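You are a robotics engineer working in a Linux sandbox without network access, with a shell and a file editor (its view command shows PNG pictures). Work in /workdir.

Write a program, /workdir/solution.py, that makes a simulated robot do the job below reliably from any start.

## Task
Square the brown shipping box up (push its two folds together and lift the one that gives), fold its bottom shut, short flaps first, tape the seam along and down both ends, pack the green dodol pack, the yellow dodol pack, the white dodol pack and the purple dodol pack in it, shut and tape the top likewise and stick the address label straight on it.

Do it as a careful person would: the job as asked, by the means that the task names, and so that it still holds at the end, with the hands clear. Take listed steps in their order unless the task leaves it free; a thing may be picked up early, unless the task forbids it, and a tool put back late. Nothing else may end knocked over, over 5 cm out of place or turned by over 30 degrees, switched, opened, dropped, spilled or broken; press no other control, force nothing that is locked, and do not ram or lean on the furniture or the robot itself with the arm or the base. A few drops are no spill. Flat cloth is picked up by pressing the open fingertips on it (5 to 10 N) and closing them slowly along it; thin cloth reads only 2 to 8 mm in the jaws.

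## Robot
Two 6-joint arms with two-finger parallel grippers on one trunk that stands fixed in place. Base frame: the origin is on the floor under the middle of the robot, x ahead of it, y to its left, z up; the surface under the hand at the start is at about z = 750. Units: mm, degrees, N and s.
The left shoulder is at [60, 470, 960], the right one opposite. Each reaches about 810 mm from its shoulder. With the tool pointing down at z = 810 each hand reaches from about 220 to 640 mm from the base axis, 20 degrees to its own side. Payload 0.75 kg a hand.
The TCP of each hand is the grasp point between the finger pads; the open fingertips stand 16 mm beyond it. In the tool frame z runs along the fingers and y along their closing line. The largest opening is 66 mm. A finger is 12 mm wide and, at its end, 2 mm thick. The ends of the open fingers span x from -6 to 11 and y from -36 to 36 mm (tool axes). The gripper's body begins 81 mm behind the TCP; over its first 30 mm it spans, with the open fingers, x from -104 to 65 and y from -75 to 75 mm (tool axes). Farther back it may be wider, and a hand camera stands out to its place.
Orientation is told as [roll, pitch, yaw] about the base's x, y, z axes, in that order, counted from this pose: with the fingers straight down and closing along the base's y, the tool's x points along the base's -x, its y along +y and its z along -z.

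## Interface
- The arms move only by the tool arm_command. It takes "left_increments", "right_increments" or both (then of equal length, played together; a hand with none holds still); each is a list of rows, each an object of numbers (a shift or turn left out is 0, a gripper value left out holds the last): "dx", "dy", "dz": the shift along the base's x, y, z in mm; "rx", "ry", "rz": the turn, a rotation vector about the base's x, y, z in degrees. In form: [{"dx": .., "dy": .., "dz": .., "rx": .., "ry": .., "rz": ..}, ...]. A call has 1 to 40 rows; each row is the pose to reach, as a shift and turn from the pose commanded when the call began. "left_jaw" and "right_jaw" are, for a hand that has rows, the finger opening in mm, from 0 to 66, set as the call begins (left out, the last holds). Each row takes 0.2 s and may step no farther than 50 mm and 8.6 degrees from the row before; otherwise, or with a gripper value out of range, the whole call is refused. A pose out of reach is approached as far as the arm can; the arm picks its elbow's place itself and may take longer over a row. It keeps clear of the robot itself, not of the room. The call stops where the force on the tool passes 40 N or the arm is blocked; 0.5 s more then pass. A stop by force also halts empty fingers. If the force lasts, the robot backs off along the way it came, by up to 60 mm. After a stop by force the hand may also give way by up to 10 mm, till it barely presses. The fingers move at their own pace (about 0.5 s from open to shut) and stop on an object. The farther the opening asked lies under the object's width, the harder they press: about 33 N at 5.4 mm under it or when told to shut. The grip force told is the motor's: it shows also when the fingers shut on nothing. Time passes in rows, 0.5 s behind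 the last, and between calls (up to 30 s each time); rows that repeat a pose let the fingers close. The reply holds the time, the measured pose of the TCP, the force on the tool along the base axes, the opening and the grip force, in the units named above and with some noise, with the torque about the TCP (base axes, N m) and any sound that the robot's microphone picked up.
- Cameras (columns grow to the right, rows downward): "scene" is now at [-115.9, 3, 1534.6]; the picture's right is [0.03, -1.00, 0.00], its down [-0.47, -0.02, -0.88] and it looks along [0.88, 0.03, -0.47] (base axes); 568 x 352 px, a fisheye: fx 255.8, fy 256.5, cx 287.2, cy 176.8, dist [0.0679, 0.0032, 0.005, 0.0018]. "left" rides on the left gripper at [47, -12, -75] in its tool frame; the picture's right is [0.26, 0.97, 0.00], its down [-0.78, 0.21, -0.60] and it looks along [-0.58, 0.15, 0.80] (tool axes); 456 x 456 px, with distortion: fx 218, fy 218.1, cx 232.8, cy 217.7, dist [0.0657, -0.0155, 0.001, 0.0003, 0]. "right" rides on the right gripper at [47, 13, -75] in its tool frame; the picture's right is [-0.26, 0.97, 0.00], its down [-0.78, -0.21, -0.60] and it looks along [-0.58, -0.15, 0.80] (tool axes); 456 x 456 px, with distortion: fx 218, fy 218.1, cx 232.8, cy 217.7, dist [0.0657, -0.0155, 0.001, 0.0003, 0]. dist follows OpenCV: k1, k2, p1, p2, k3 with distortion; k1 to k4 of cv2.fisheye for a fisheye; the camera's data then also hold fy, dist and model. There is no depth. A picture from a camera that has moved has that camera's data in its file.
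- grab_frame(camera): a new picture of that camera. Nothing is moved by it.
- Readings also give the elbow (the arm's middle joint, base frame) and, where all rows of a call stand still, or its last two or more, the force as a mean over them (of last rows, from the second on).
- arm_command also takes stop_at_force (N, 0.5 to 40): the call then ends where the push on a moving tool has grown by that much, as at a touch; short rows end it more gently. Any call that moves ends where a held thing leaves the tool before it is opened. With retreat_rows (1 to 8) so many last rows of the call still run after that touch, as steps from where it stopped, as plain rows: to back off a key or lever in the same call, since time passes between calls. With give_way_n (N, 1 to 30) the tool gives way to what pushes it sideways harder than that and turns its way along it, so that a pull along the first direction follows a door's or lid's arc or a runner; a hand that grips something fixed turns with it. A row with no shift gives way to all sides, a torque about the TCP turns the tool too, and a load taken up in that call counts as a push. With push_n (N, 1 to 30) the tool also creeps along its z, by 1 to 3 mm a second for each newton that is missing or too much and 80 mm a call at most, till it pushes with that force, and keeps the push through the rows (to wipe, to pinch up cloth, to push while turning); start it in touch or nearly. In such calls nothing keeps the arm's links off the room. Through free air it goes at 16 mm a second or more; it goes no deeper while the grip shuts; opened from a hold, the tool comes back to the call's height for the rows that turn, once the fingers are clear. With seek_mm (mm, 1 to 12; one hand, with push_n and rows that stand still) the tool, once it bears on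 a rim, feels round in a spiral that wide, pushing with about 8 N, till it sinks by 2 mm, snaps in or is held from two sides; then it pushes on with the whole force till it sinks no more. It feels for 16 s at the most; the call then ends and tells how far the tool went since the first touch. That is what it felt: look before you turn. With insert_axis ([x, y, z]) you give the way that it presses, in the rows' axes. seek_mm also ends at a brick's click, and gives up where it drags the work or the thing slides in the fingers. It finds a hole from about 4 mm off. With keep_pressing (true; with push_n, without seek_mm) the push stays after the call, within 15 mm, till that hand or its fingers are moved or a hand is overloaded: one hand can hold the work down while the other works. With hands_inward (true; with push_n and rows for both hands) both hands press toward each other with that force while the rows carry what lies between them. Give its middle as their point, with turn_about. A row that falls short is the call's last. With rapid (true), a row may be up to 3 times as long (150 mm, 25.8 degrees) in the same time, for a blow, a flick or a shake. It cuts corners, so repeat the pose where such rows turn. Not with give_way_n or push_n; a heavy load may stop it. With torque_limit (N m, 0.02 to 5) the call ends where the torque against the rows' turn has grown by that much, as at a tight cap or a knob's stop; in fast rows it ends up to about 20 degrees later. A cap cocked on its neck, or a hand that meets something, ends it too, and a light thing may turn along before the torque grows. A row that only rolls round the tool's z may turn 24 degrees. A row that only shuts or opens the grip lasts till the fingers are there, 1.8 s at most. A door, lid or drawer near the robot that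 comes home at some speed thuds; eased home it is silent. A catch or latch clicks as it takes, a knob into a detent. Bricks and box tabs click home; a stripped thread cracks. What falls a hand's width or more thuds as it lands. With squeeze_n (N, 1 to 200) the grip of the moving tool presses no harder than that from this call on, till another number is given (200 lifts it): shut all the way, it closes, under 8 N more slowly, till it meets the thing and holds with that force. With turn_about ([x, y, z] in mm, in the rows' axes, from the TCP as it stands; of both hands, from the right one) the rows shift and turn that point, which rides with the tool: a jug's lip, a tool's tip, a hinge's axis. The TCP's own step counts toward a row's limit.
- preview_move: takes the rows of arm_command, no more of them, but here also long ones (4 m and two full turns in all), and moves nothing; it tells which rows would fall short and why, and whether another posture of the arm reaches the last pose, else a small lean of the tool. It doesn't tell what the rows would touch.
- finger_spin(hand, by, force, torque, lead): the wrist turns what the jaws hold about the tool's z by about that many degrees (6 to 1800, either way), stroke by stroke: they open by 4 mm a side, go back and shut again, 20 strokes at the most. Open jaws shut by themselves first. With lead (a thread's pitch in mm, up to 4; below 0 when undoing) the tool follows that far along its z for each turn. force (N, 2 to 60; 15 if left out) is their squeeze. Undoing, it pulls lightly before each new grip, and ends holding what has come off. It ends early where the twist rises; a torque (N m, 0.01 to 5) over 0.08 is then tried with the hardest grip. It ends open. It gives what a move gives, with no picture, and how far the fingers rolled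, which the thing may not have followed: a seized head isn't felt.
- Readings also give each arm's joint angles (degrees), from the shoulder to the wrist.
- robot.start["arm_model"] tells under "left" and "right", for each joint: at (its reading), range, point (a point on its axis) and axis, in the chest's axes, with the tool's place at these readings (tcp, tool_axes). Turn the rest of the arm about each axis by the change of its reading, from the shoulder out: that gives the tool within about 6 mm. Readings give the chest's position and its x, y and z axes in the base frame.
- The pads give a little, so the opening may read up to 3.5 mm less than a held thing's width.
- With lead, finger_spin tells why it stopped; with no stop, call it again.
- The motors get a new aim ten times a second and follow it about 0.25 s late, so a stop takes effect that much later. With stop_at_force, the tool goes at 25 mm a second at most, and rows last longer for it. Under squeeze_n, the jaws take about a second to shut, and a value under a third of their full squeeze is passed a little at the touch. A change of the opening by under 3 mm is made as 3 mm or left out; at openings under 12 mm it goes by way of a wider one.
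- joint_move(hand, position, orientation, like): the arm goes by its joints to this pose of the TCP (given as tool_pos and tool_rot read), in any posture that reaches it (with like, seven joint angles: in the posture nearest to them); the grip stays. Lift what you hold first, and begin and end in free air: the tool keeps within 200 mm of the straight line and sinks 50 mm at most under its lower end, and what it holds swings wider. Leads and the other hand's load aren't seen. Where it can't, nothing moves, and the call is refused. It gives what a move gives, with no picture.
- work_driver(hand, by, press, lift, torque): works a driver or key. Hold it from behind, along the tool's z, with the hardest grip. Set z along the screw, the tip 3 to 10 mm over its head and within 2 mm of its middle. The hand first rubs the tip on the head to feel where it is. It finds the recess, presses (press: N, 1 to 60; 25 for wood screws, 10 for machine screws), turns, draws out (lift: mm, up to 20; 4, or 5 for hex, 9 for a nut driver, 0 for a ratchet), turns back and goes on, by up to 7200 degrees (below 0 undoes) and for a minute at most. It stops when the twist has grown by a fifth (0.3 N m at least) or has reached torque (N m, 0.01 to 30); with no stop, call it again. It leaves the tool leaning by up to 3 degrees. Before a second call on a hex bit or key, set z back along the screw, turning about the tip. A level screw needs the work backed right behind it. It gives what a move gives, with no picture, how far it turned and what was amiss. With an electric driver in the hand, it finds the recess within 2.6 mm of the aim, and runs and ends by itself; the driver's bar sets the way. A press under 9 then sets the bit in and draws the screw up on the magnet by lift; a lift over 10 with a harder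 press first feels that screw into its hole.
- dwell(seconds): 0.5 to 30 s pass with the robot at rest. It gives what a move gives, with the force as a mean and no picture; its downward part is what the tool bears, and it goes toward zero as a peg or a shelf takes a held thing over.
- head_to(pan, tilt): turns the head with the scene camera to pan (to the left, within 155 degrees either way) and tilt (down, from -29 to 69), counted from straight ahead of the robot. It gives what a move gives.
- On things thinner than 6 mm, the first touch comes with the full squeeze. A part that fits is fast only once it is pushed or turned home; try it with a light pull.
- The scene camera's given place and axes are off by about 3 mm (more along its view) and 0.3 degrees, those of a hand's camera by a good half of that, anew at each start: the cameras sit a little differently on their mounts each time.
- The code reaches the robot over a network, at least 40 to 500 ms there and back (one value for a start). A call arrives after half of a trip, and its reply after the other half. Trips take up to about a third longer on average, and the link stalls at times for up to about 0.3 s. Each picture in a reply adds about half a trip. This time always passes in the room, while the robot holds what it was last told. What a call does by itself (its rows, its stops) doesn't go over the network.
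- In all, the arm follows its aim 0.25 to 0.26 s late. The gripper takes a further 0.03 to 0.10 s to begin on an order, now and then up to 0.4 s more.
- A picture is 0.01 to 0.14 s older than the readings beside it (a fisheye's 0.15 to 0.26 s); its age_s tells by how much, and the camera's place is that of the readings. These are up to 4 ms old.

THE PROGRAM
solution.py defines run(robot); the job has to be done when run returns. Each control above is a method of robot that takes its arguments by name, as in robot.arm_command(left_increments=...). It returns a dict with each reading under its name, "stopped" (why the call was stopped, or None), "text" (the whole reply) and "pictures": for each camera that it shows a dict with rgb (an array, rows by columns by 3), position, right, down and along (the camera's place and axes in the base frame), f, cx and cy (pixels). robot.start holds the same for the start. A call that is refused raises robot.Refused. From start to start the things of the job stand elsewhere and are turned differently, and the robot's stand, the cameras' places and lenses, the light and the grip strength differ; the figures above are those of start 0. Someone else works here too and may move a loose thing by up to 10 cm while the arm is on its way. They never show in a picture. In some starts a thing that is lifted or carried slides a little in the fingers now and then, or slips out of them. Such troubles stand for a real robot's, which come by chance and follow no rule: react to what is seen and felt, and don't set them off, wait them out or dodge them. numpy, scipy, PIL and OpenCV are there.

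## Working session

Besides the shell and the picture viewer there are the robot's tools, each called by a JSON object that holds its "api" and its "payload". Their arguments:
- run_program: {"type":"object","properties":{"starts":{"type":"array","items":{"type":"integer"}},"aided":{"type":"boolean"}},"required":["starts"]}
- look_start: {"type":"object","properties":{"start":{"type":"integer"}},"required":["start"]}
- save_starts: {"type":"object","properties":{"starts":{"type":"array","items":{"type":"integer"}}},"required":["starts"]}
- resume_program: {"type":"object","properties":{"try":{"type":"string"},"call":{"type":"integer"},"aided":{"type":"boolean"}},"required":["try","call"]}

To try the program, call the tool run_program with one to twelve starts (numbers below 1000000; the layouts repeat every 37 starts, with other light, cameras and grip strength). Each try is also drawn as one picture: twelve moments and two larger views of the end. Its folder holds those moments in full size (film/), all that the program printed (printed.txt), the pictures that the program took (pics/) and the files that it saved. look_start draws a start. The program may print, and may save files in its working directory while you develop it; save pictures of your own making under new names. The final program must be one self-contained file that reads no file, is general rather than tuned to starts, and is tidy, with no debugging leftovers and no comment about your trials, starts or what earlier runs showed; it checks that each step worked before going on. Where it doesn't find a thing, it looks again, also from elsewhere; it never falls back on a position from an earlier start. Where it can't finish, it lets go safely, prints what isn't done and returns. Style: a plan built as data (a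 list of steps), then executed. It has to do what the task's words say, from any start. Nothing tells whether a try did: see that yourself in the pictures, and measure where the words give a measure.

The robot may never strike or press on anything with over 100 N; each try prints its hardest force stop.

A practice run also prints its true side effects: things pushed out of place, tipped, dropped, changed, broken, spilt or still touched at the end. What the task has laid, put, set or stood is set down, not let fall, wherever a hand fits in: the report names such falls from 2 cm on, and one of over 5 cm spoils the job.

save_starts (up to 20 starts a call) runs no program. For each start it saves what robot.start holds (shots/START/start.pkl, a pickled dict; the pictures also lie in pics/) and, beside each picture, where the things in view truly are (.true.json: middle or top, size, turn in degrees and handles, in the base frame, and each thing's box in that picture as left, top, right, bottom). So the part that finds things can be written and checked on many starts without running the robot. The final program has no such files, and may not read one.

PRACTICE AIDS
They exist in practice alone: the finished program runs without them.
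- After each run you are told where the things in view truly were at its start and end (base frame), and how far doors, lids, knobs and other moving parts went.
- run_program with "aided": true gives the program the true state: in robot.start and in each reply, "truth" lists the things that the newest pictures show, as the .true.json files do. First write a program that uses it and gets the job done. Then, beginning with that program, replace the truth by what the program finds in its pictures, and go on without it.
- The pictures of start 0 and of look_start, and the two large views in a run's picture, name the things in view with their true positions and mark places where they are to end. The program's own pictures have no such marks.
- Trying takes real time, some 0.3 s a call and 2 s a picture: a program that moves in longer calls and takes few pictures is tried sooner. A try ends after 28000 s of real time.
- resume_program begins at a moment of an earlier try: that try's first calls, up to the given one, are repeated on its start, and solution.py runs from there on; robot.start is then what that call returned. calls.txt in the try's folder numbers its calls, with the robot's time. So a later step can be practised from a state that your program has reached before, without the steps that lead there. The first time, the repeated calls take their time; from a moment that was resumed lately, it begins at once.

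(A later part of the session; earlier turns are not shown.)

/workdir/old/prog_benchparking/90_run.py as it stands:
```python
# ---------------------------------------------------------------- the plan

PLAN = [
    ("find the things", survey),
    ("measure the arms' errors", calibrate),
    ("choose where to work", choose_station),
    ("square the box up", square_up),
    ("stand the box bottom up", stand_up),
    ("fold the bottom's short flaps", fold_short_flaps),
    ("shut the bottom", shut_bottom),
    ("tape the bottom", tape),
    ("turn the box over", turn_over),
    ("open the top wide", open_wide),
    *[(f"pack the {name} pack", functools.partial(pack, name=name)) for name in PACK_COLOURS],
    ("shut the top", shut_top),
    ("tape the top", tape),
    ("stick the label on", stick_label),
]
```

```bash
cd /workdir && cat prog/50_world.py
```

```text
# ---------------------------------------------------------------- what the robot knows of the bench

WHOLE_BENCH, WHOLE_DECK, BENCH_DEPTH = (vec(490, -150, BENCH_Z), 560.0), (vec(0, 0, DECK_Z), 360.0), 460.0
MAP_PITCH = 3.0
BENCH_MAP = np.stack(np.meshgrid(np.arange(180, 740, MAP_PITCH), np.arange(-750, 500, MAP_PITCH), BENCH_Z,
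                                 indexing="ij"), -1)[:, :, 0]
HEAD = {"pan": -12, "tilt": 52}
YAWS = dict({colour: np.arange(0, 180, 15) for colour in PACK_COLOURS},
            feeder=np.arange(-60, 61, 12), gun=np.arange(-180, 180, 12))


class World(Body):
    """The robot with its cameras, and where it last saw the things."""

    def __init__(self, robot):
        super().__init__(robot)
        start = {camera: View(picture) for camera, picture in robot.start["pictures"].items()}
        self.gains = {camera: view.gains for camera, view in start.items()}
        self.in_tool = {hand: inv(self[hand].read_T) @ start[hand].T for hand in SIDE}
        self.head_mount = np.eye(4)
        self.box, self.box_may_be, self.places, self.homes, self.shapes = None, [], {}, {}, dict(SHAPES)
        self.attempt = 0
        self.near_edge, self.bare, self.bench, self.walls, self.station = None, None, BENCH, STAND, None

    @property
    def room(self):
        return self.walls + self.bench

    @property
    def bounds(self):
        """The room for work in which the fingertips may touch the bench."""
        return self.walls + BENCH.grown(-12)

    def look(self, camera):
        view = View(self.robot.grab_frame(camera=camera)["pictures"][camera], self.gains[camera])
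        self.gains[camera], view.camera, view.given = view.gains, camera, view.T
        if camera in SIDE:
            view.read_q = self[camera].solve_reading(view.given @ inv(self.in_tool[camera]), self[camera].read_q)
        self.place_camera(view)
        view.hidden = (view.covered(self["left"].solids() + self["right"].solids()) > 0.1).astype(np.float32)
        return view

    def place_camera(self, view):
        if view.camera in SIDE:
            arm = self[view.camera]
            view.T = arm.tool(view.read_q + arm.offsets) @ self.in_tool[arm.hand] @ arm.mount
        else:
            view.T = view.given @ self.head_mount

    def things(self, *but):
        """The solids of all things that stand on the bench, but for the named ones."""
        solids = self.box.solids() if self.box and "box" not in but else NOTHING
        for name, place in self.places.items():
            if name not in but + (self["left"].holds, self["right"].holds):
                solids = solids + self.shapes[name].at(place)
        return solids

    def go_to(self, hand, goal):
        arm, other = self[hand], self[OTHER[hand]]
        if arm.clearance([goal], arm.points(), other.solids()) < 6:
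            if other.push.any() or other.holds:
                raise Failed("the hands are in each other's way")
            self.rest(other.hand)
        self.travel(hand, goal, self.things() + self.room)

    def rest(self, *hands):
        for hand in hands:
            if np.abs(self[hand].aim_q - REST).max() > 5:
                self.go_to(hand, REST)

    def viewpoint(self, hand, target, distance, side=None):
        """The nearest posture from which a hand's camera looks down on a point; from that side, if one is given."""
        arm, found = self[hand], []
        tilts, side = ((25, 40, 55), arm.shoulder - target) if side is None else ((42, 52, 32), side)
        obstacles = self.things() + self.room + self[OTHER[hand]].solids()
        for tilt, aside, roll in itertools.product(tilts, (0, -25, 25, -50, 50), (0, 60, -60, 120, -120, 180)):
            eye = target + lean(atan(side[1], side[0]) + aside, 180 - tilt) * distance
            for q in arm.postures(camera_pose(arm, eye, target, roll)):
                if joint_margin(q) > 6 and arm.clearance([q], arm.points(), obstacles) > 26:
                    found.append((15 * tilts.index(tilt) + abs(aside) / 2 + np.abs(q - arm.q).sum() / 8, q))
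        if not found:
            raise Failed(f"the {hand} camera cannot get a view of {target.round()}")
        return min(found, key=lambda pair: pair[0])[1]

    def look_at(self, hand, *where):
        self.go_to(hand, self.viewpoint(hand, *where))
        return self.look(hand)

    def viewings(self, near, views):
        """The given pictures; then one with the free arms out of the way; then one from a hand."""
        yield views or [self.look("scene")]
        free = [hand for hand in SIDE if not self[hand].push.any()]
        self.rest(*free)
        yield [self.look("scene")]
        for hand in sorted(free, key=lambda h: norm(self[h].shoulder - near))[:1]:
            yield [self.look_at(hand, near, 380)]

    def seek(self, name, guesses, views):
        """Finds a thing near its last place, else anywhere. A guess is a shape, its looseness, last place and yaws.

        Gives the number of the guess that fits best, the place and the changes of its creases.
        """
        last = guesses[0][2]
        anywhere = [WHOLE_BENCH] + [WHOLE_DECK] * (name in PACK_COLOURS)
        areas = anywhere if last is None else [None]
        for views in self.viewings(WHOLE_BENCH[0] if last is None else last[:3, 3], views):
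            for area in areas:
                found = [locate(views, shaped, loose, area or (place[:3, 3], 130.0), yaws, self.things(name), self.room)
                         for shaped, loose, place, yaws in guesses]
                best = int(np.argmax([score for score, *_ in found]))
                if found[best][0]:
                    return best, *found[best][1:]
            areas = [None] * (last is not None) + anywhere
        raise Failed(f"cannot find the {name}")

    def find(self, name, *views):
        guess = (lambda _: self.shapes[name], np.zeros(0), self.places.get(name), YAWS[name])
        self.places[name] = self.seek(name, [guess], views)[1]

    def find_box(self, *views, like=()):
        """Finds the box as it was last, or like one of the given ones, and measures its loose creases."""
        boxes = list(like) or [self.box]
        guesses = [(lambda change, box=box: box.bent(change).shape(), box.looseness, box.place,
                    np.arange(-45, 46, 9) + (-90 if box.place is None else yaw_of(box.place))) for box in boxes]
        best, place, change = self.seek("box", guesses, views)
        self.box = boxes[best].bent(change).but(place=place)
        return self.box

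    def find_in_hand(self, hand, *views):
        """Measures how a held thing has slid and pivoted between the fingers."""
        arm, found = self[hand], []
        for doubt, guess in ((0, np.zeros(6)), (0.05, vec(0, -8, 0, 0, 0, 6)), (0.05, vec(0, 8, 0, 0, 0, -6))):
            numbers, counts = fit_edges(views, lambda p: arm.held.at(arm.T @ small_move(p)), guess,
                                        (1.5, 8, 1.5, 5, 1, 5), self.things() + self.room, (12, 8, 4, 2))
            found.append((counts[:, 1].sum() / max(counts[:, 0].sum(), 30) - doubt, numbers))
        fit, numbers = max(found, key=lambda option: option[0])
        if fit < 0.3:
            raise Failed(f"cannot see how the {arm.holds} lies in the hand")
        arm.hold(arm.holds, small_move(numbers) @ arm.in_hand)

    def handy(self, paths, opening, name):
        """A hand that has room and reach for one of these paths."""
        for needed, hand in itertools.product((15, 4), ("right", "left")):
            if self[hand].best_path(paths, hand_points(opening), self.things(name) + self.bounds, needed):
                return hand
        raise Failed(f"neither hand has room and reach at the {name}")

    def approach(self, hand, paths, opening=None, but="box", also=NOTHING):
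        """Takes a hand to the start of the best path, unless it is near there, and gives that path."""
        arm = self[hand]
        points = hand_points(arm.opening if opening is None else opening)
        found = arm.best_path(paths, points, self.things(but) + self.bounds + also, 1)
        if not found:
            raise Failed(f"the {hand} hand has no room or no reach at the {but}")
        path, q = found
        if opening is not None and abs(arm.opening - opening) > 2:
            self.grip(hand, opening)
        if gap(arm.aim, arm.tool(q))[0] > 18 or np.abs(q - arm.aim_q).max() > 25:
            self.go_to(hand, q)
        return path

    def place_of(self, name):
        return self.box.place if name == "box" else self.places[name]

    def reach(self, name, paths_for, openings):
        """Approaches a thing with one or both hands and looks again from there, till it is where it was last seen."""
        stayed = False
        for _ in range(7):
            paths = {hand: self.approach(hand, paths_for(hand), opening, name) for hand, opening in openings.items()}
            if stayed:
                return paths
            before, views = self.place_of(name), [self.look(hand) for hand in openings]
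            if name == "box":
                self.find_box(self.look("scene"), *views)
            else:
                self.find(name, *views)
            stayed = alike(before, self.place_of(name), 8, 4)
        raise Failed(f"cannot keep track of the {name}")

    def find_bench(self, view):
        """Maps where the bench is bare, or bears one of the known things, and finds its near edge."""
        known = cv2.dilate(view.covered(self.things()), np.ones((5, 5)))
        blue, known = (sample(image, view.project(BENCH_MAP)) > 0.5 for image in (view.likeness("bench"), known))
        if blue.mean() < 0.1:
            raise Failed("cannot see the bench")
        x, y = BENCH_MAP[..., 0], BENCH_MAP[..., 1]
        self.near_edge, left_edge = x[blue.mean(1) > 0.25].min(), y[:, blue.mean(0) > 0.2].max()
        bare = cv2.medianBlur(np.uint8(blue | known), 5) * (x > self.near_edge) * (y < left_edge)
        self.bare = cv2.distanceTransform(bare, cv2.DIST_L2, 5) * MAP_PITCH
        self.bench = block("bench", (self.near_edge, -1500, 700), (1200, left_edge, BENCH_Z))
        self.walls = STAND + block("wall", (self.near_edge + BENCH_DEPTH, -1500, 700), (1200, 900, 1100))

    def bare_round(self, points):
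        """How far round each point the bench is free of unknown things."""
        return sample(self.bare, (points - BENCH_MAP[0, 0])[..., 1::-1] / MAP_PITCH)


def survey(world):
    """Takes the arms out of the way and finds all things."""
    world.call("head_to", **HEAD)
    for hand in SIDE:
        world.swing(hand, world[hand].q)
        world.travel(hand, REST, world.room + block("unknown", (220, -900, 700), (800, 600, 840)))
    view = world.look("scene")
    world.find_bench(view)
    world.find_box(view, like=[Box("lying", None, square=2.0)])
    for name in ("feeder", "gun", "green", "purple", "yellow", "white"):
        world.find(name, view)


def calibration_postures(world, arm, count):
    """Postures as unlike each other as can be from which a hand's camera sees the flat box."""
    rng, found, target = np.random.default_rng(1), [], world.box.place[:3, 3]
    obstacles, points = world.things() + world.room, hand_points(WIDE_OPEN)
    for _ in range(1500):
        eye = rng.uniform((200, -120, 950), (600, 420, 1200)) * (1, SIDE[arm.hand], 1)
        if 290 < norm(eye - target) < 600 and unit(eye - target)[2] > 0.5:
            found += [q for q in arm.postures(camera_pose(arm, eye, target, rng.uniform(-180, 180)))[:1]
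                      if joint_margin(q) > 8 and q[4] > 20 and abs(q[3]) < 110
                      and arm.clearance([q], points, obstacles) > 55]
    chosen = found[:1]
    while 0 < len(chosen) < count:
        chosen.append(max(found, key=lambda q: min(norm((q - c) * (2, 2, 2, 1, 1.5, 0.5)) for c in chosen)))
    return sorted(chosen, key=lambda q: q[5])


def fit_calibration(world, views):
    """Fits the arms' errors, the cameras' mounts and the things' places to the outlines in all pictures."""
    shapes = [world.box.shape()] + [world.shapes[name] for name in world.places]
    places = [world.box.place] + list(world.places.values())
    arm_spread = [1, 1, 1, 1.5, 1.5, 1.5] + [2.5] * 3 + [0.17, 0.17, 0.17, 1.7, 1.7, 3.5]
    spread = np.r_[0.3, 0.3, 0.3, 3, 3, 6, arm_spread * 2, [10, 10, 2] * len(places)]

    def cameras(numbers):
        world.head_mount = small_move(numbers[:6])
        for arm, own in zip(world.arms.values(), numbers[6:36].reshape(2, -1)):
            arm.adjust(own[:6], own[6:9], small_move(own[9:]))
        for view in views:
            world.place_camera(view)

    def moved(numbers):
        return [slid(place, own) for place, own in zip(places, numbers[36:].reshape(-1, 3))]

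    def model(numbers):
        return sum((shape.at(place) for shape, place in zip(shapes, moved(numbers))), NOTHING)

    numbers, _ = fit_edges(views, lambda p: shapes[0].at(moved(p)[0]), np.zeros(39), spread[:39],
                           world.things("box") + world.bench, (40, 20, 10, 5), cameras)
    numbers, counts = fit_edges(views, model, np.zeros(len(spread)), spread, world.bench, (6, 3, 1.5), cameras,
                                np.r_[numbers, np.tile(numbers[36:], len(places) - 1)])
    world.box.place, *others = moved(numbers)
    world.places = dict(zip(world.places, others))
    return counts[:, 1] / np.maximum(counts[:, 0], 1)


def calibrate(world):
    """Measures how far the arms and cameras truly lie from their readings."""
    world.rest(*SIDE)
    views = [world.look("scene")]
    world.find_box(*views)
    for hand in SIDE:
        for q in calibration_postures(world, world[hand], 8):
            world.go_to(hand, q)
            views.append(world.look(hand))
        world.rest(hand)
    views.append(world.look("scene"))
    fits = fit_calibration(world, views)
    if np.sort(fits)[2] < 0.5 or min(fits[0], fits[-1]) < 0.6:
        raise Failed("the pictures of the flat box do not agree")
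    world.find_bench(views[-1])
```

```bash
cd /workdir && cat prog/60_paths.py
```

```text
# ---------------------------------------------------------------- the hands' paths
# Where there is a choice, a list of paths is given.

def sliding(place, goal, spots, force, leans=((0, 0), (20, -90), (20, 90), (30, -40), (30, 40))):
    """Two fingertips press on a thing at one of these spots and draw it over the bench."""
    paths = []
    for spot, (tilt, bearing), side in itertools.product(spots, leans, (1, -1)):
        start = touching(tool_axes(lean(bearing, tilt), side * lean(bearing + 90, 90)), apply(place, spot), TIP)
        way = [blend(place, goal, t) @ inv(place) @ start for t in (0.1, 0.4, 0.7, 1)]
        push = 2 * unit(way[-1][:3, 3] - start[:3, 3] + 1e-6) - force * UP
        paths.append(dict(come=[raised(start, 45), raised(start, 6)], press=[(start, push * UP)],
                          draw=[(T, push) for T in way], leave=[way[-1], raised(way[-1], 45)]))
    return paths


def steering(place, goal, hand):
    """To turn the flat box, each hand presses on its own end of it."""
    s = SIDE[hand]
    return sliding(place, goal, [(-s * x, y, 11) for x, y in ((140, 0), (140, -70), (100, -30))], 9,
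                   [(tilt, -s * bearing) for tilt, bearing in ((0, 90), (20, 90), (33, 60))])


def folds(angle, tip):
    """The left and the right fold of the lying box that is opened by `angle` and has its left fold tipped up."""
    half = (LENGTH * cos(tip) + WIDTH * cos(angle - tip)) / 2
    return vec(-half, 0, BOARD + LENGTH * sin(tip)), vec(half, 0, BOARD + WIDTH * sin(angle - tip))


def loosening(box, hand, opening, higher=0.0):
    """A fingertip pushes on each fold of the flat box, and the right fold, which gives, is lifted.

    Only a push at the height of the creases has leverage; `opening` sets that height for the finger off the bench.
    """
    s = SIDE[hand]

    def path(turn, side):
        def at(angle, force=0.0, off=0.0, down=0.0, lift=0.0):
            left, right = folds(angle, 0)
            inward = s * unit(right - left)
            fold = (left if s > 0 else right) - X * (left[0] + (LENGTH + WIDTH) / 2)
            if angle < 3 or s > 0:
                fold[2] = (opening + 4) * sin(32) + (s < 0)
            R = tool_axes(lean(90 - 90 * s + turn, 32), -side * lean(90 - 90 * s + turn, 90))
            T = touching(R, fold - s * off * X + (lift + higher) * UP, TIP - side * (opening / 2 + 2) * Y)
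            return box.place @ T, box.place[:3, :3] @ (force * inward - (down + 2 * (force > 0)) * (s > 0) * UP)

        lift = [at(angle, np.interp(angle, (10, 35), (9, 4))) for angle in (6, 12, 20, 30, 40, 48)]
        return dict(come=[at(2, off=14, lift=50), at(2, off=14, lift=12)],
                    push=[at(2, off=12, lift=3), at(2, off=3, lift=3), at(2, off=1.5, down=1), at(2, 9, down=1)], lift=lift,
                    lower=lift[::-1] + [at(2, 4), at(2), at(2, off=14, lift=5), at(2, off=14, lift=50)],
                    leave=[at(40, 2), at(30), at(24, off=12), at(24, off=25, lift=50)])

    return [path(turn, side) for turn in (0, -15, 15) for side in (1, -1)]


def squaring(box, shift, hand):
    """The hands push the two folds together and lift them, well past square, as the creases spring back.

    Meanwhile the box goes to the left by `shift`.
    """
    def path(turn, flatter, camera_in):
        def at(angle, tip, squeeze, share=1.0, lift=0.0):
            left, right = folds(angle, tip)
            slack = (unit(right - left) if squeeze >= 0 else X) * (min(angle / 23, 3) - squeeze)
            if hand == "left":
                tilt = np.interp(angle, (0, 70, 112, 140), (30, 45, 45, 38 + flatter))
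                T = touching(tool_axes(lean(turn, tilt), -lean(turn, 90)), left + UP - slack, (3, -3, 12))
            else:
                tilt = np.interp(angle, (0, 70, 112, 140), (12, -3, -3, 20)) + flatter + 6 * (not camera_in)
                T = touching(tool_axes(lean(180, tilt), Y if camera_in else -Y), right + 2.5 * UP + slack,
                             (14.5 if camera_in else -9, 0, 5))
            return box.place @ shifted(T, (-share * shift, 0, lift))

        start = box.square
        overbend = [at(angle, angle - 86, 8) for angle in np.linspace(112, 142, 5)]
        return dict(come=[at(start, 0, -12, 0, 60), at(start, 0, -12, 0, 15)],
                    grip=[at(start, 0, -12, 0), at(start, 0, 8, 0)],
                    lift=[at(start + t * (112 - start), 26 * t, 8, t) for t in np.linspace(0, 1, 13)[1:]],
                    overbend=overbend, ease=overbend[::-1] + [at(102, 13, 4), at(94, 4, 0)],
                    leave=[at(94, 2, -20), at(94, 2, -25, lift=60)])

    if hand == "left":
        return [path(turn, flatter, True) for turn in (0, -15, 15) for flatter in (0, 12)]
    return [path(0, flatter, camera_in) for camera_in in (True, False) for flatter in (0, 12)]


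def standing_up(box, goal):
    """The upper bottom flap of the lying box is pinched, and the box swung up to stand on its top flaps."""
    half = HALF_HEIGHT[0] + FLAP
    hinge = pose(None, (WIDTH / 2 * cos(box.square), -HALF_HEIGHT[0], WIDTH / 2 * sin(box.square) + BOARD / 2))

    def carried(pitch, share, lift):
        height = half * sin(pitch) + (WIDTH / 2 + BOARD) * cos(pitch) + lift
        return raised(blend(box.place, goal, share), height) @ pose(rot(X, -pitch)) @ hinge

    paths = []
    for bend, slant, side in itertools.product((0, 10), (24, 10, 35), (1, -1)):
        hold = pose(tool_axes(lean(90 + slant, 90), side * UP), (0, 22 - FLAP, 0))
        grasp = raised(box.place, box.frame[2, 3]) @ hinge @ pose(rot(X, -bend)) @ hold
        end = carried(90, 1, 0) @ hold
        paths.append(dict(come=[pitched(grasp, apply(grasp, TIP) - 55 * box.place[:3, 1], 10)], grasp=[grasp],
                          lift=[raised(grasp, 30)],
                          carry=[carried(90 * t, t, 30) @ hold for t in np.linspace(0, 1, 8)[1:]], put=[end],
                          leave=[raised(end, 55)]))
    return paths


def on_flap(wall, angle, radius, sideways=0.0):
    """In the lid's frame: a point on the outside of an upper flap, and the direction that pushes the flap shut."""
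    out = OUTWARD[wall]
    hinge = out * (WIDTH, LENGTH)[wall % 2] / 2 + UP * (HALF_HEIGHT[wall] - HALF_HEIGHT[0] - BOARD)
    face = out * cos(angle) + UP * sin(angle)
    return hinge + radius * (UP * cos(angle) - out * sin(angle)) + BOARD * face + sideways * (X, Y)[wall % 2], -face


def turning(box, goal):
    """A long flap of the standing box is pinched, and the box lifted a little and set down anew."""
    paths = []
    for wall, slant, side, half_turn in itertools.product((RIGHT, LEFT), (0, 20, -20), (1, -1), (0, 180)):
        point, inward = on_flap(wall, box.flaps[wall], FLAP - 16)
        down = cross(X, inward) * np.sign(cross(inward, X)[2])
        grasp = box.lid @ pose(tool_axes(down * cos(slant) + X * sin(slant), side * inward), point + inward * BOARD / 2)
        hold, end = inv(box.place) @ grasp, goal @ pose(rot(UP, half_turn))
        if abs(wrap(yaw_of(end) - yaw_of(box.place))) < 120:
            paths.append(dict(come=[raised(grasp, 60)], grasp=[grasp], lift=[raised(grasp, 20)],
                              carry=[raised(blend(box.place, end, t) @ hold, 20) for t in (0.25, 0.5, 0.75, 1)],
                              put=[end @ hold], leave=[raised(end @ hold, 55)]))
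    return paths


def folding(box, wall, angle, radius, tilt, force=0.0, off=0.0, sideways=0.0, camera_out=True):
    """Fingertips side by side push on a flap, leaning toward the box's middle by `tilt`."""
    point, inward = on_flap(wall, angle, radius, sideways)
    R = tool_axes(-OUTWARD[wall] * sin(tilt) - UP * cos(tilt), cross(OUTWARD[wall], UP) * (1 if camera_out else -1))
    return box.lid @ touching(R, point - inward * (off + 7.5 * abs(R[:, 0] @ inward)), TIP), box.lid[:3, :3] @ inward * force


OVERBENDING_OPENING = 50.0


def overbending(box, hand):
    """A short flap of the empty box is bent far in, so that it stays level afterwards.

    The hand fits between the long flaps best when it leans aside, and pushes with its lower fingertip.
    """
    wall = NEAR if hand == "left" else FAR

    def at(angle, force=0.0, off=0.0):
        tilt = np.interp(angle, (0, 70, 90, 130, 152), (50, 30, 25, 15, 10 if hand == "left" else 4))
        R = rot(X, 27) @ tool_axes(lean(0, SIDE[hand] * tilt), Y)
        point, inward = on_flap(wall, angle, 55, 15)
        T = touching(R, point - inward * (off + 7.5 * abs(R[:, 0] @ inward)), TIP - Y * OVERBENDING_OPENING / 2)
        return box.lid @ T, box.lid[:3, :3] @ inward * force

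    start = min(box.flaps[wall], 0) - 5
    return [dict(come=[raised(at(start, off=25)[0], 50), at(start, off=25)],
                 fold=[at(a, a / 32) for a in np.linspace(start, 155, 12)],
                 leave=[at(130, off=3), at(110, off=6), at(85, off=10), raised(at(85, off=10)[0], 110)])]


def pressing(box, hand, point, tilt, turn=0.0, roll=0.0, finger=0, force=0.0, camera_out=True):
    """Open fingertips press on the lid; `finger` is 1 to place the far one at the point, 0 for their middle."""
    s, side = SIDE[hand], 1 if camera_out else -1
    R = rot(UP, turn) @ rot(Y, roll) @ tool_axes(lean(-90 * s, tilt), side * s * X)
    return box.lid @ touching(R, point, TIP + side * vec(7.5, 34 * s * finger, 0)), -force * UP


def straddling(box, tilt=35, turn=62, roll=0, force=0.0, height=0.0):
    """The left hand with its far fingertip on the left flap; turned by 62 degrees it has one on each flap."""
    return pressing(box, "left", (-11, 31, height), tilt, turn, roll, 1, force)


def holding_seam(box):
    """The left hand holds both long flaps down, makes way for the gun, and then steadies the box behind it."""
    def behind(height, force=0.0):
        return pressing(box, "left", (45, 8, height), 50, 25, force=force)

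    return dict(over=[straddling(box, height=50), straddling(box, height=10)],
                hold=[straddling(box, force=26 if box.stance == "upright" else 17)],
                leave=[straddling(box), straddling(box, height=15), pressing(box, "left", (10, 90, 40), 50, 30)],
                steady=[behind(25), behind(0), behind(0, 20)], free=[behind(0), behind(30), behind(70)])


def shutting_long(box, hand):
    """A long flap is pushed shut. While the right hand holds its flap, the left one swings a finger over the seam."""
    wall = LEFT if hand == "left" else RIGHT
    start, packed = min(box.flaps[wall], 0), box.stance == "upright"

    def path(first_tilt, last_tilt, holding_tilt, camera_out):
        def at(angle, off=0.0):
            return folding(box, wall, angle, np.interp(angle, (35, 80), (66 if packed else 50, 55)),
                           np.interp(angle, (0, 90), (first_tilt, last_tilt)), max(angle, 0) * (off == 0) / 8.5,
                           off, np.interp(angle, (50, 90), (0 if packed else -45, -45)), camera_out)

        legs = dict(come=[raised(at(start, 25)[0], 60), at(start, 25)], fold=[at(a) for a in np.linspace(start, 90, 9)])
        if hand == "left":
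            return dict(legs, swing=[straddling(box, *turned, 7) for turned in ((45, 0, 8), (40, 30, 10), (35, 60, 10))],
                        hold=holding_seam(box)["hold"])
        hold = pressing(box, hand, (-45, -38 if holding_tilt > 50 else -48, 0), holding_tilt, force=12, camera_out=camera_out)
        return dict(legs, hold=[hold], leave=[hold[0], backed(raised(hold[0], 6), 10), backed(raised(hold[0], 30), 70)])

    options = [path(60, 45, 55, True), path(45, 45, 48, True)]
    return options + ([path(42, 38, 40, False)] if hand == "right" else [])


def shutting_short(box, hand):
    """The short flaps of the packed box: the right hand folds the far one, then holds both under its fingertips."""
    def near_path(last_tilt):
        def near(angle, force=0.0, off=0.0):
            return folding(box, NEAR, angle, 55, np.interp(angle, (50, 100), (48, last_tilt)), force, off, 25, False)

        start = min(box.flaps[NEAR], 0)
        return dict(come=[raised(near(start, off=25)[0], 60), near(start, off=25)],
                    fold=[near(a, a / 15) for a in np.linspace(start, 100, 8)],
                    leave=[near(90, off=10), near(60, off=30), raised(near(0, off=25)[0], 60)])

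    def far_path(turn):
        def far(angle, radius=58, force=0.0, off=0.0):
            point, inward = on_flap(FAR, angle, radius, -50 + 33 * sin(turn))
            return (box.lid @ touching(tool_axes(-UP, lean(turn, 90)), point - inward * off, TIP + 33 * Y),
                    box.lid[:3, :3] @ inward * force)

        start = min(box.flaps[FAR], 0)
        return dict(come=[raised(far(start, off=17)[0], 60), far(start, off=17)],
                    fold=[far(a, force=a / 13) for a in np.linspace(start, 90, 8)], span=[far(90, 77, 10, -2.5)],
                    press=[far(90, 77, 20, -11)], leave=[far(90, 77, off=7), far(90, 77, off=105)])

    return [near_path(tilt) for tilt in (48, 42)] if hand == "left" else [far_path(turn) for turn in (0, 8, 15)]


def flaring(box, hand):
    """The long flaps are bent outward from within, to make room for the hand."""
    s = SIDE[hand]

    def path(turn):
        def at(across, height):
            R = rot(UP, turn) @ tool_axes(lean(-90 * s, 20), -s * X)
            return box.lid @ touching(R, (-45, s * (across - 20 * abs(sin(turn))), height), (0, 0, 16))

        return dict(come=[at(55, 115)], enter=[at(50, 95), at(50, 53)], bend=[at(80, 43), at(103, 29)],
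                    leave=[at(70, 67), at(80, 120)])

    return [path(turn) for turn in (0, 10, -10, 20, -20)]


def flipping(box, landing, hand):
    """Two opposite corners are clasped between open fingers, and the box is rolled over about that diagonal."""
    s, corner = SIDE[hand], vec(LENGTH / 2 + BOARD, -WIDTH / 2 - BOARD, 0)
    diagonal, bearing = unit(corner), 45 - 90 * s

    def at(frame, pitch, off=0.0, force=0.0):
        inward = lean(bearing, 90)
        R = tool_axes(lean(bearing, 90 - pitch), cross(inward, UP))
        depth = WIDE_OPEN / 2 - off - 7.5 * abs(sin(pitch))
        return frame @ touching(R, inward * depth - s * corner, TIP), frame[:3, :3] @ diagonal * s * force

    def aloft(roll, height, yaw=-50):
        return level(392, -50, height, yaw) @ pose(rot(diagonal, roll))

    start = raised(box.middle, -17)
    end = raised(Box("upright", landing).middle, 18) @ pose(rot(X, 180))
    return [dict(come=[at(raised(start, 70), pitch, 55), at(start, pitch, 55), at(start, pitch, 12)],
                 clasp=[at(start, pitch), at(start, pitch, force=9)], lift=[at(raised(start, 48), pitch, force=9)],
                 rise=[at(aloft(0, 960, -47), pitch, force=9), at(aloft(0, 1010), 0, force=9)],
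                 roll=[at(aloft(roll, 1010), 0, force=9) for roll in range(15, 181, 15)],
                 lower=[at(raised(blend(aloft(180, end[2, 3]), end, 0.5), 100), -40, force=9),
                        at(raised(end, 20), -45, force=9)],
                 put=[at(raised(end, -4), -45, force=9)],
                 leave=[at(end, -45), at(end, -45, 50), at(raised(end, 120), -45, 60)]) for pitch in (45, 55, 30)]


# The gun's handle is gripped with the hand leaning toward the roll, so that the handle's end bears on the hand.
GUN_GRASP = pose(tool_axes(lean(0, 40), -Y), (-45, -18, 25))
GUN_SETTLED = small_move(vec(1, -7.5, 0.5, -1, 0, 6)) @ inv(GUN_GRASP)


def taking_gun(place):
    return [dict(come=[raised(T, 75)], grasp=[T], lift=[raised(T, 25), raised(T, 75)])
            for askew in (0, 5, -5, 10, -10) for T in [place @ pose(rot(UP, askew) @ GUN_GRASP[:3, :3], GUN_GRASP[:3, 3])]]


def putting_gun(place, in_hand):
    return [dict(come=[raised(T, 75)], lower=[raised(T, 25)], put=[raised(T, -3)], leave=[raised(T, 75)])
            for grasp in (inv(in_hand), GUN_GRASP) for turn in (0, 5, -5, 10, -10)
            for T in [slid(place, (0, 0, turn)) @ grasp]]


def taping(box, gun):
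    """The roller goes up the far wall, along the seam and down the near wall; `gun` is its pose in the hand.

    It rounds each edge without pushing, or the soft arm would hook it there.
    """
    def at(x, z, tilt, push=(0, 0), y=0):
        R = rot(Y, -tilt) @ np.column_stack([-UP, X, -Y])
        return box.lid @ touching(R, (x, y, z), ROLLER) @ inv(gun), box.lid[:3, :3] @ vec(push[0], 0, push[1])

    radius = 10.0
    wall = LENGTH / 2 + BOARD + radius
    return dict(come=[at(150, 40, 0, y=-130), at(150, -20, 0), at(145, -30, 0), at(wall + 6, -30, 0)],
                start=[at(wall, -30, 0)] + [at(wall, z, 0, (-5.5, 0)) for z in range(-30, -55, -3)],
                up=[at(wall, -14, 0, (-5.5, 0)), at(wall, -10, 0, (-2, 0)), at(wall + 2, -6, 0), at(wall + 2, 8, 0),
                    at(wall - 2, 20, 0), at(103, 20, 0)],
                begin=[at(103, radius, 0)] + [at(103, radius, 0, (0, -8))] * 2 + [at(35, radius, 10, (0, -8))],
                along=[at(-40, radius, 36, (0, -9)), at(-80, radius, 46, (0, -9))],
                over=[at(-113, radius, 54, (0, -9)), at(-121, 7, 56, (0, -5)), at(-wall - 3, -3, 62), at(-wall, -4, 70),
                      at(-wall, -4, 70, (7, 0)), at(-wall, -18, 70, (7, 0))],
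                end=[at(-wall, z, 70, (7, 0)) for z in range(-21, -46, -3)] + [at(-wall, -42, 70, (f, 0)) for f in (1, 8)],
                cut=[at(-wall, -33, 55, (4, 0))] + [at(-wall - 2, -34, tilt, (5, 0)) for tilt in range(41, 25, -3)],
                off=[at(-wall - 4, -34, 40), at(-150, -34, 40)],
                leave=[at(-160, 20, 20, y=-30), at(-160, 60, 20, y=-160)])


def bracing(hold, path):
    """A hand that presses on the box leans against the sideways pushes of another hand's path."""
    T, push = hold
    return {leg: [(T, push - 0.7 * pushing(place)[1] * (1, 1, 0)) for place in places] for leg, places in path.items()}


def pack_grasp(tilt, ahead):
    """The tool in the frame of a pack that it grips across its width."""
    return pose(tool_axes(lean(0, tilt), Y), (ahead, 0, 30))


def taking_pack(place, grasp):
    return [dict(come=[backed(T, 70)], grasp=[T], lift=[raised(T, 12), backed(raised(T, 25), 40)])
            for half_turn in (0, 180) for T in [place @ pose(rot(UP, half_turn)) @ grasp]]


def putting_pack(place, grasp):
    return [dict(come=[backed(raised(T, 25), 40)], enter=[raised(T, 12)], put=[raised(T, -2)], leave=[backed(T, 70)])
            for half_turn in (0, 180) for T in [place @ pose(rot(UP, half_turn)) @ grasp]]


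# Where the packs go in the box: along the seam, the layer, and how the hand leans and grips for that place.
SLOTS = dict(zip(PACK_COLOURS, ((58, 0, 25, -15), (-35, 0, 10, 15), (58, 1, 25, -15), (-35, 1, 10, 15))))


def slot_place(box, name):
    return box.middle @ pose(None, (SLOTS[name][0], 0, SLOTS[name][1] * PACK_SIZE[2] - HALF_HEIGHT[1] + 1.5))


def packing(box, name, grasp):
    """A held pack is lowered into its place between the flaps."""
    end = slot_place(box, name) @ grasp
    over = box.lid @ pose(tool_axes(lean(0, 25), Y), (-35, 0, 130))
    way = [blend(over, end, 0.5)] if SLOTS[name][0] > 0 else [raised(end, box.lid[2, 3] + 60 - end[2, 3])]
    return [dict(come=[over], enter=way + [backed(end, 12)], put=[raised(end, -2)],
                 leave=[backed(end, 12)] + way + [over])]


LABEL_SPOT, LABEL_DABS = pose(None, (0, 36, 0)), (30, 12, -6, -22, -38, 40)
LABEL_DROOP = pose(None, (-33, 0, 0)) @ pose(rot(Y, 8)) @ pose(None, (33, 0, 0))


def label_grasp(slant, side):
    """The tool in the frame of the label that it pinches by its near end."""
    return touching(tool_axes(lean(slant, 90), side * UP), (-33, 0, 0), TIP)


def pitched(T, point, pitch):
    """A tool pose pointed down by `pitch` more, with its fingertips at `point`."""
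    return touching(rot(cross(UP, T[:3, 2]), pitch) @ T[:3, :3], point, TIP)


def taking_label(feeder, grasp):
    """The label is pinched where it stands out from the feeder, and peeled off."""
    T = feeder @ LABEL_ON_FEEDER @ grasp
    tip, ahead = apply(T, TIP), T[:3, 2]
    return dict(come=[pitched(T, tip - 52 * ahead + 18 * UP, 20)], grasp=[pitched(T, tip, 20)],
                peel=[pitched(T, tip + 25 * UP, 10), pitched(T, tip - 22 * ahead + 90 * UP, 10)])


def laying_label(box, grasp):
    """The label is laid on the lid, its far end first."""
    T = box.lid @ LABEL_SPOT @ grasp
    tip, ahead = apply(T, TIP), T[:3, 2]

    def at(forward, height, pitch=27):
        return pitched(T, tip + forward * ahead + height * UP, pitch)

    return dict(come=[at(15, 95, 30), at(15, 60, 30)], lay=[at(15, 44, 30), at(7, 28, 28), at(2, 14), at(0, 5)],
                ease=[at(0, 9)], leave=[at(-22, 9)], away=[at(-65, 45)])


def dabbing(label, spots):
    """Two fingertips press the label down at these places along it."""
    def path(R):
        def at(x, height, force=0.0):
            return label @ touching(R, (x, 0, height), TIP), -force * UP

        return dict(come=[at(spots[0], 60)], press=[at(spots[0], 10), at(spots[0], 0), at(spots[0], 0, 8)],
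                    dab=[place for x in spots for place in (at(x, 10), at(x, 0), at(x, 0, 8), at(x, 0, 8), at(x, 10))],
                    leave=[at(spots[-1], 60)])

    return [path(tool_axes(lean(bearing, tilt), side * lean(bearing + 90, 90)))
            for tilt, bearing in ((0, 0), (20, 90), (20, -90), (35, 90), (35, -90)) for side in (1, -1)]
```

```bash
cd /workdir && cat prog/70_room.py prog/90_run.py
```

```text
# ---------------------------------------------------------------- making room on the bench

# Places for the box at which both hands can do all their work.
STATIONS = [level(x, y, BENCH_Z, -26) for x, y in ((385, -40), (370, -45), (370, -60), (355, -65), (355, -90))]
FLARED = vec(-20, 0, -20, 0)
PACK_OPENING, PINCH_OPENING, GUN_OPENING, LABEL_OPENING, DAB_OPENING = 61.0, 40.0, 46.0, 24.0, 36.0
GRIP_WIDTHS = dict(dict.fromkeys(PACK_COLOURS, 47.5), gun=22.0)
SQUARING_OPENINGS, SHORT_OPENINGS = {"left": 0.0, "right": WIDE_OPEN}, {"left": 30.0, "right": WIDE_OPEN}
LOOSENING_OPENINGS = [{"left": 0.0, "right": opening} for opening in (12.0, 16.0, 9.0, 14.0)]
LOOSE, SQUARE = 12.0, 86.5
BOTH_OPEN = dict.fromkeys(SIDE, WIDE_OPEN)


def crosswise(station):
    """Where the box stands with a short flap toward each hand."""
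    return level(station[0, 3] - 10, station[1, 3] - 30, BENCH_Z, -90)


def landing(station):
    return level(station[0, 3], station[1, 3] - 45, BENCH_Z, -120)


def swept(points, places):
    """The points near the bench that something passes on its way through these places."""
    cloud = np.concatenate([apply(T, points) for T in along(places, 20, 8)])
    return np.unique(np.round(cloud[cloud[:, 2] < BENCH_Z + 110] / 6) * 6, axis=0)


def box_zone(box, *places):
    return swept(box.shape().points(20), places)


def station_zone(station):
    """What the box and the hands pass, near the bench, from the box's standing up till it is packed."""
    box = Box("bottom up", station)
    return np.concatenate([box_zone(box, crosswise(station), station),
                           box_zone(Box("upright", station), landing(station), station)]
                          + [swept(hand_points(WIDE_OPEN), whole(flipping(box, landing(station), hand)[0]))
                             for hand in SIDE])


def choose_station(world):
    """Picks the first station at which the box, the hands and the gun keep clear of the feeder and the gun's place."""
    gun = GUN.at(inv(GUN_GRASP)).points()
    for station in STATIONS:
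        box = Box("upright", station, flaps=FLARED)
        zone = np.concatenate([station_zone(station), swept(gun, whole(taping(box, inv(GUN_GRASP))))]
                              + [swept(hand_points(WIDE_OPEN), whole(shutting_long(box, hand)[0])) for hand in SIDE])
        if world.things("box", *PACK_COLOURS).clearance(zone) > 22:
            world.station = station
            return
    raise Failed("there is no room on the bench to stand the box up")


def squaring_shift(world, box, spare):
    """How far the lying box has to go left while it is squared up; None where the hands lack room or reach."""
    fixed = world.things("box")

    def possible(hand, paths_for, opening, obstacles=fixed):
        farther = box.but(place=shifted(box.place, spare * unit((box.place[:3, 3] - world[hand].shoulder) * (1, 1, 0))))
        return (any(world[hand].courses(whole(path), 4) for path in paths_for(farther))
                and world[hand].best_path(paths_for(box), hand_points(opening), obstacles, 5 + spare))

    if box.square < LOOSE and not all(possible(hand, lambda b: loosening(b, hand, opening), opening)
                                      for hand, opening in LOOSENING_OPENINGS[0].items()):
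        return None
    for shift in range(0, 126, 25):
        squared = Box("lying", box.place @ pose(None, -shift * X))
        if (fixed.clearance(box_zone(squared.but(square=50), box.place, squared.place)) > 5 + spare
                and all(possible(hand, lambda b: squaring(b, shift, hand), opening)
                        for hand, opening in SQUARING_OPENINGS.items())
                and world["right"].best_path(standing_up(squared, crosswise(world.station)),
                                             hand_points(PINCH_OPENING), world.bounds, 10 + spare)):
            return shift
    return None


def sliders(world, place, goal):
    """The paths of the hand, or for a turn of both hands, that can slide the box from place to goal; or None."""
    if abs(wrap(yaw_of(goal) - yaw_of(place))) > 1:
        choices = [{hand: functools.partial(steering, hand=hand) for hand in SIDE}]
    else:
        spots, force = [(x, 0, 11) for x in (-50, 50, -120, 120)], 11
        if world.box.stance != "lying":
            spots, force = [(x, 0, world.box.lid[2, 3] - BENCH_Z) for x in (0, -30)], 16
        choices = [{hand: functools.partial(sliding, spots=spots, force=force)} for hand in ("right", "left")]
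    obstacles = world.things("box") + world.bounds
    return next((choice for choice in choices if all(
        world[hand].best_path(paths(place, goal), hand_points(WIDE_OPEN), obstacles, 10)
        for hand, paths in choice.items())), None)


def next_place(world):
    """Where to slide the lying box next, on its way to a place at which it can be squared up."""
    here, fixed, outline = world.box.place, world.things("box"), world.box.shape().points(30)

    def room(*places):
        return fixed.clearance(np.concatenate([apply(place, outline) for place in places]))

    def fits(place, margin):
        points = apply(place, outline)
        return (place[0, 3] > world.near_edge + 95 and room(place) > margin
                and world.bare_round(points[points[:, 0] > world.near_edge + 10]).min() > 0)

    def passable(A, B):
        return room(*along([A, B], 25, 5)) > min(6, room(A) - 2) and sliders(world, A, B)

    def straightened(place):
        return level(*place[:3, 3], -90)

    goals = sorted((level(x, y, BENCH_Z, yaw_of(here)) for x in range(375, 481, 15) for y in range(-300, 41, 20)),
                   key=lambda goal: gap(here, goal)[0])
    # A slide is never exact, so a place with room and reach to spare is better.
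    for spare in (12, 6, 2):
        for goal in goals:
            if (fits(goal, 4 + spare) and squaring_shift(world, world.box.but(place=goal), spare) is not None
                    and passable(here, goal)):
                return goal
        if gap(here, straightened(here))[1] > 7:
            if passable(here, straightened(here)):
                return straightened(here)
            for goal in goals:
                farther = shifted(goal, vec(spare, -spare, 0))
                if (fits(goal, 4 + spare) and all(passable(T, straightened(T)) for T in (goal, farther))
                        and passable(here, goal)):
                    return goal
    raise Failed("the hands cannot get at the folds of the box")


def waiting_place(world, hand):
    """A free place on the robot's deck, where a pack can wait while the box needs the bench."""
    for y, x in itertools.product((80, 210), (60, -40)):
        place = level(x, y * SIDE[hand], DECK_Z, -90 * SIDE[hand])
        if world.things().clearance(SHAPES["white"].at(place).points()) > 20:
            return place
    raise Failed("there is no room to put a pack aside")


def plan_taking(world, names, grasps, goal_paths):
    """A pack, a hand and a grasp with which it can be taken and then brought along `goal_paths`; or None."""
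    for needed, hand, grasp, name in itertools.product((8, 4), SIDE, grasps, names):
        arm, obstacles = world[hand], world.things(name) + world.bounds
        if (arm.best_path(taking_pack(world.places[name], grasp), hand_points(PACK_OPENING), obstacles, needed)
                and any(arm.courses(whole(path), 6) for path in goal_paths(hand, grasp))):
            return name, hand, grasp
    return None


def freer_place(world, name):
    """A place nearby, with more room round it, to which a pack can be drawn."""
    place, others, points = world.places[name], world.things(name), SHAPES[name].points()
    goals = [shifted(place, 55 * lean(bearing, 90)) for bearing in (180, 155, 205, 130, 230)]
    goals = [goal for goal in goals if world.bare_round(apply(goal, points)).min() > 10]
    if not goals:
        raise Failed(f"no hand can take the {name} pack")
    return max(goals, key=lambda goal: others.clearance(apply(goal, points), 40))


def plan_labelling(world, box, spare):
    """The hand and the grasp with which the label can be taken and laid on this box; or None."""
    feeder, fixed, points = world.places["feeder"], world.things("box"), hand_points(LABEL_OPENING)
    for slant, hand, side in itertools.product((0, -20, 20, -35, 35), SIDE, (1, -1)):
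        arm, helper, grasp = world[hand], world[OTHER[hand]], label_grasp(slant, side)
        laying = laying_label(box, grasp)
        if (arm.best_path([taking_label(feeder, grasp)], points, box.solids() + world.bounds, 8 + spare)
                and arm.courses(whole(laying), 9) and arm.best_path([laying], points, fixed + world.bounds, 8 + spare)
                and helper.best_path(dabbing(box.lid @ LABEL_SPOT, LABEL_DABS[:1]), hand_points(DAB_OPENING),
                                     fixed + hand_solids(LABEL_OPENING).at(laying["ease"][0]), 12)):
            return hand, grasp
    return None


def labelling_place(world):
    """The nearest place for the shut box at which the label can be brought onto it."""
    here, fixed, outline = world.box.place, world.things("box"), world.box.shape().points(40)
    goals = [shifted(here, (x, y, 0)) for x in range(-40, 41, 20) for y in range(-200, 201, 20)]
    for goal in sorted(goals, key=lambda goal: gap(here, goal)[0]):
        way = np.concatenate([apply(place, outline) for place in along([blend(here, goal, 0.3), goal])])
        if (fixed.clearance(way) > 20 and world.bare_round(apply(goal, outline)).min() > 0
                and plan_labelling(world, world.box.but(place=goal), 10) and sliders(world, here, goal)):
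            return goal
    raise Failed("neither hand can bring the label onto the box")


# ---------------------------------------------------------------- the plan

# Each step is a task and its actions. A step that goes wrong is begun anew, from what the cameras then show.
PLAN = [
    ("find the things", survey),
    ("measure the arms' errors", calibrate, choose_station),
    ("put the packs aside", put_aside),
    ("square the box up", loosen, square_up),
    ("stand the box bottom up", stand_up),
    ("fold the bottom's short flaps", fold_short_flaps),
    ("shut and tape the bottom", shut_long_flaps, tape, check_tape),
    ("turn the box over", turn_over),
    ("open the top wide", open_wide),
    *[(f"pack the {name} pack", functools.partial(pack, name=name)) for name in PACK_COLOURS],
    ("shut and tape the top", shut_top, tape, check_tape),
    ("lay the label on the lid", take_label, lay_label),
    ("press the label down", press_label),
]
ATTEMPTS = 5


def carry_out(world, task, actions):
    """Tries a step till it has worked; tells whether it has."""
    world.box_may_be = []
    for attempt in range(ATTEMPTS):
        try:
            world.attempt = attempt
            if attempt:
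                take_stock(world)
            for action in actions:
                action(world)
            return True
        except Failed as trouble:
            print(f"Trying to {task}: {trouble}.")
    return False


def run(robot):
    world = World(robot)
    for number, (task, *actions) in enumerate(PLAN):
        if not carry_out(world, task, actions):
            with contextlib.suppress(Failed):
                let_go(world)
            print("Not done:", "; ".join(task for task, *_ in PLAN[number:]))
            return
    print("The box is packed, taped and labelled.")
```

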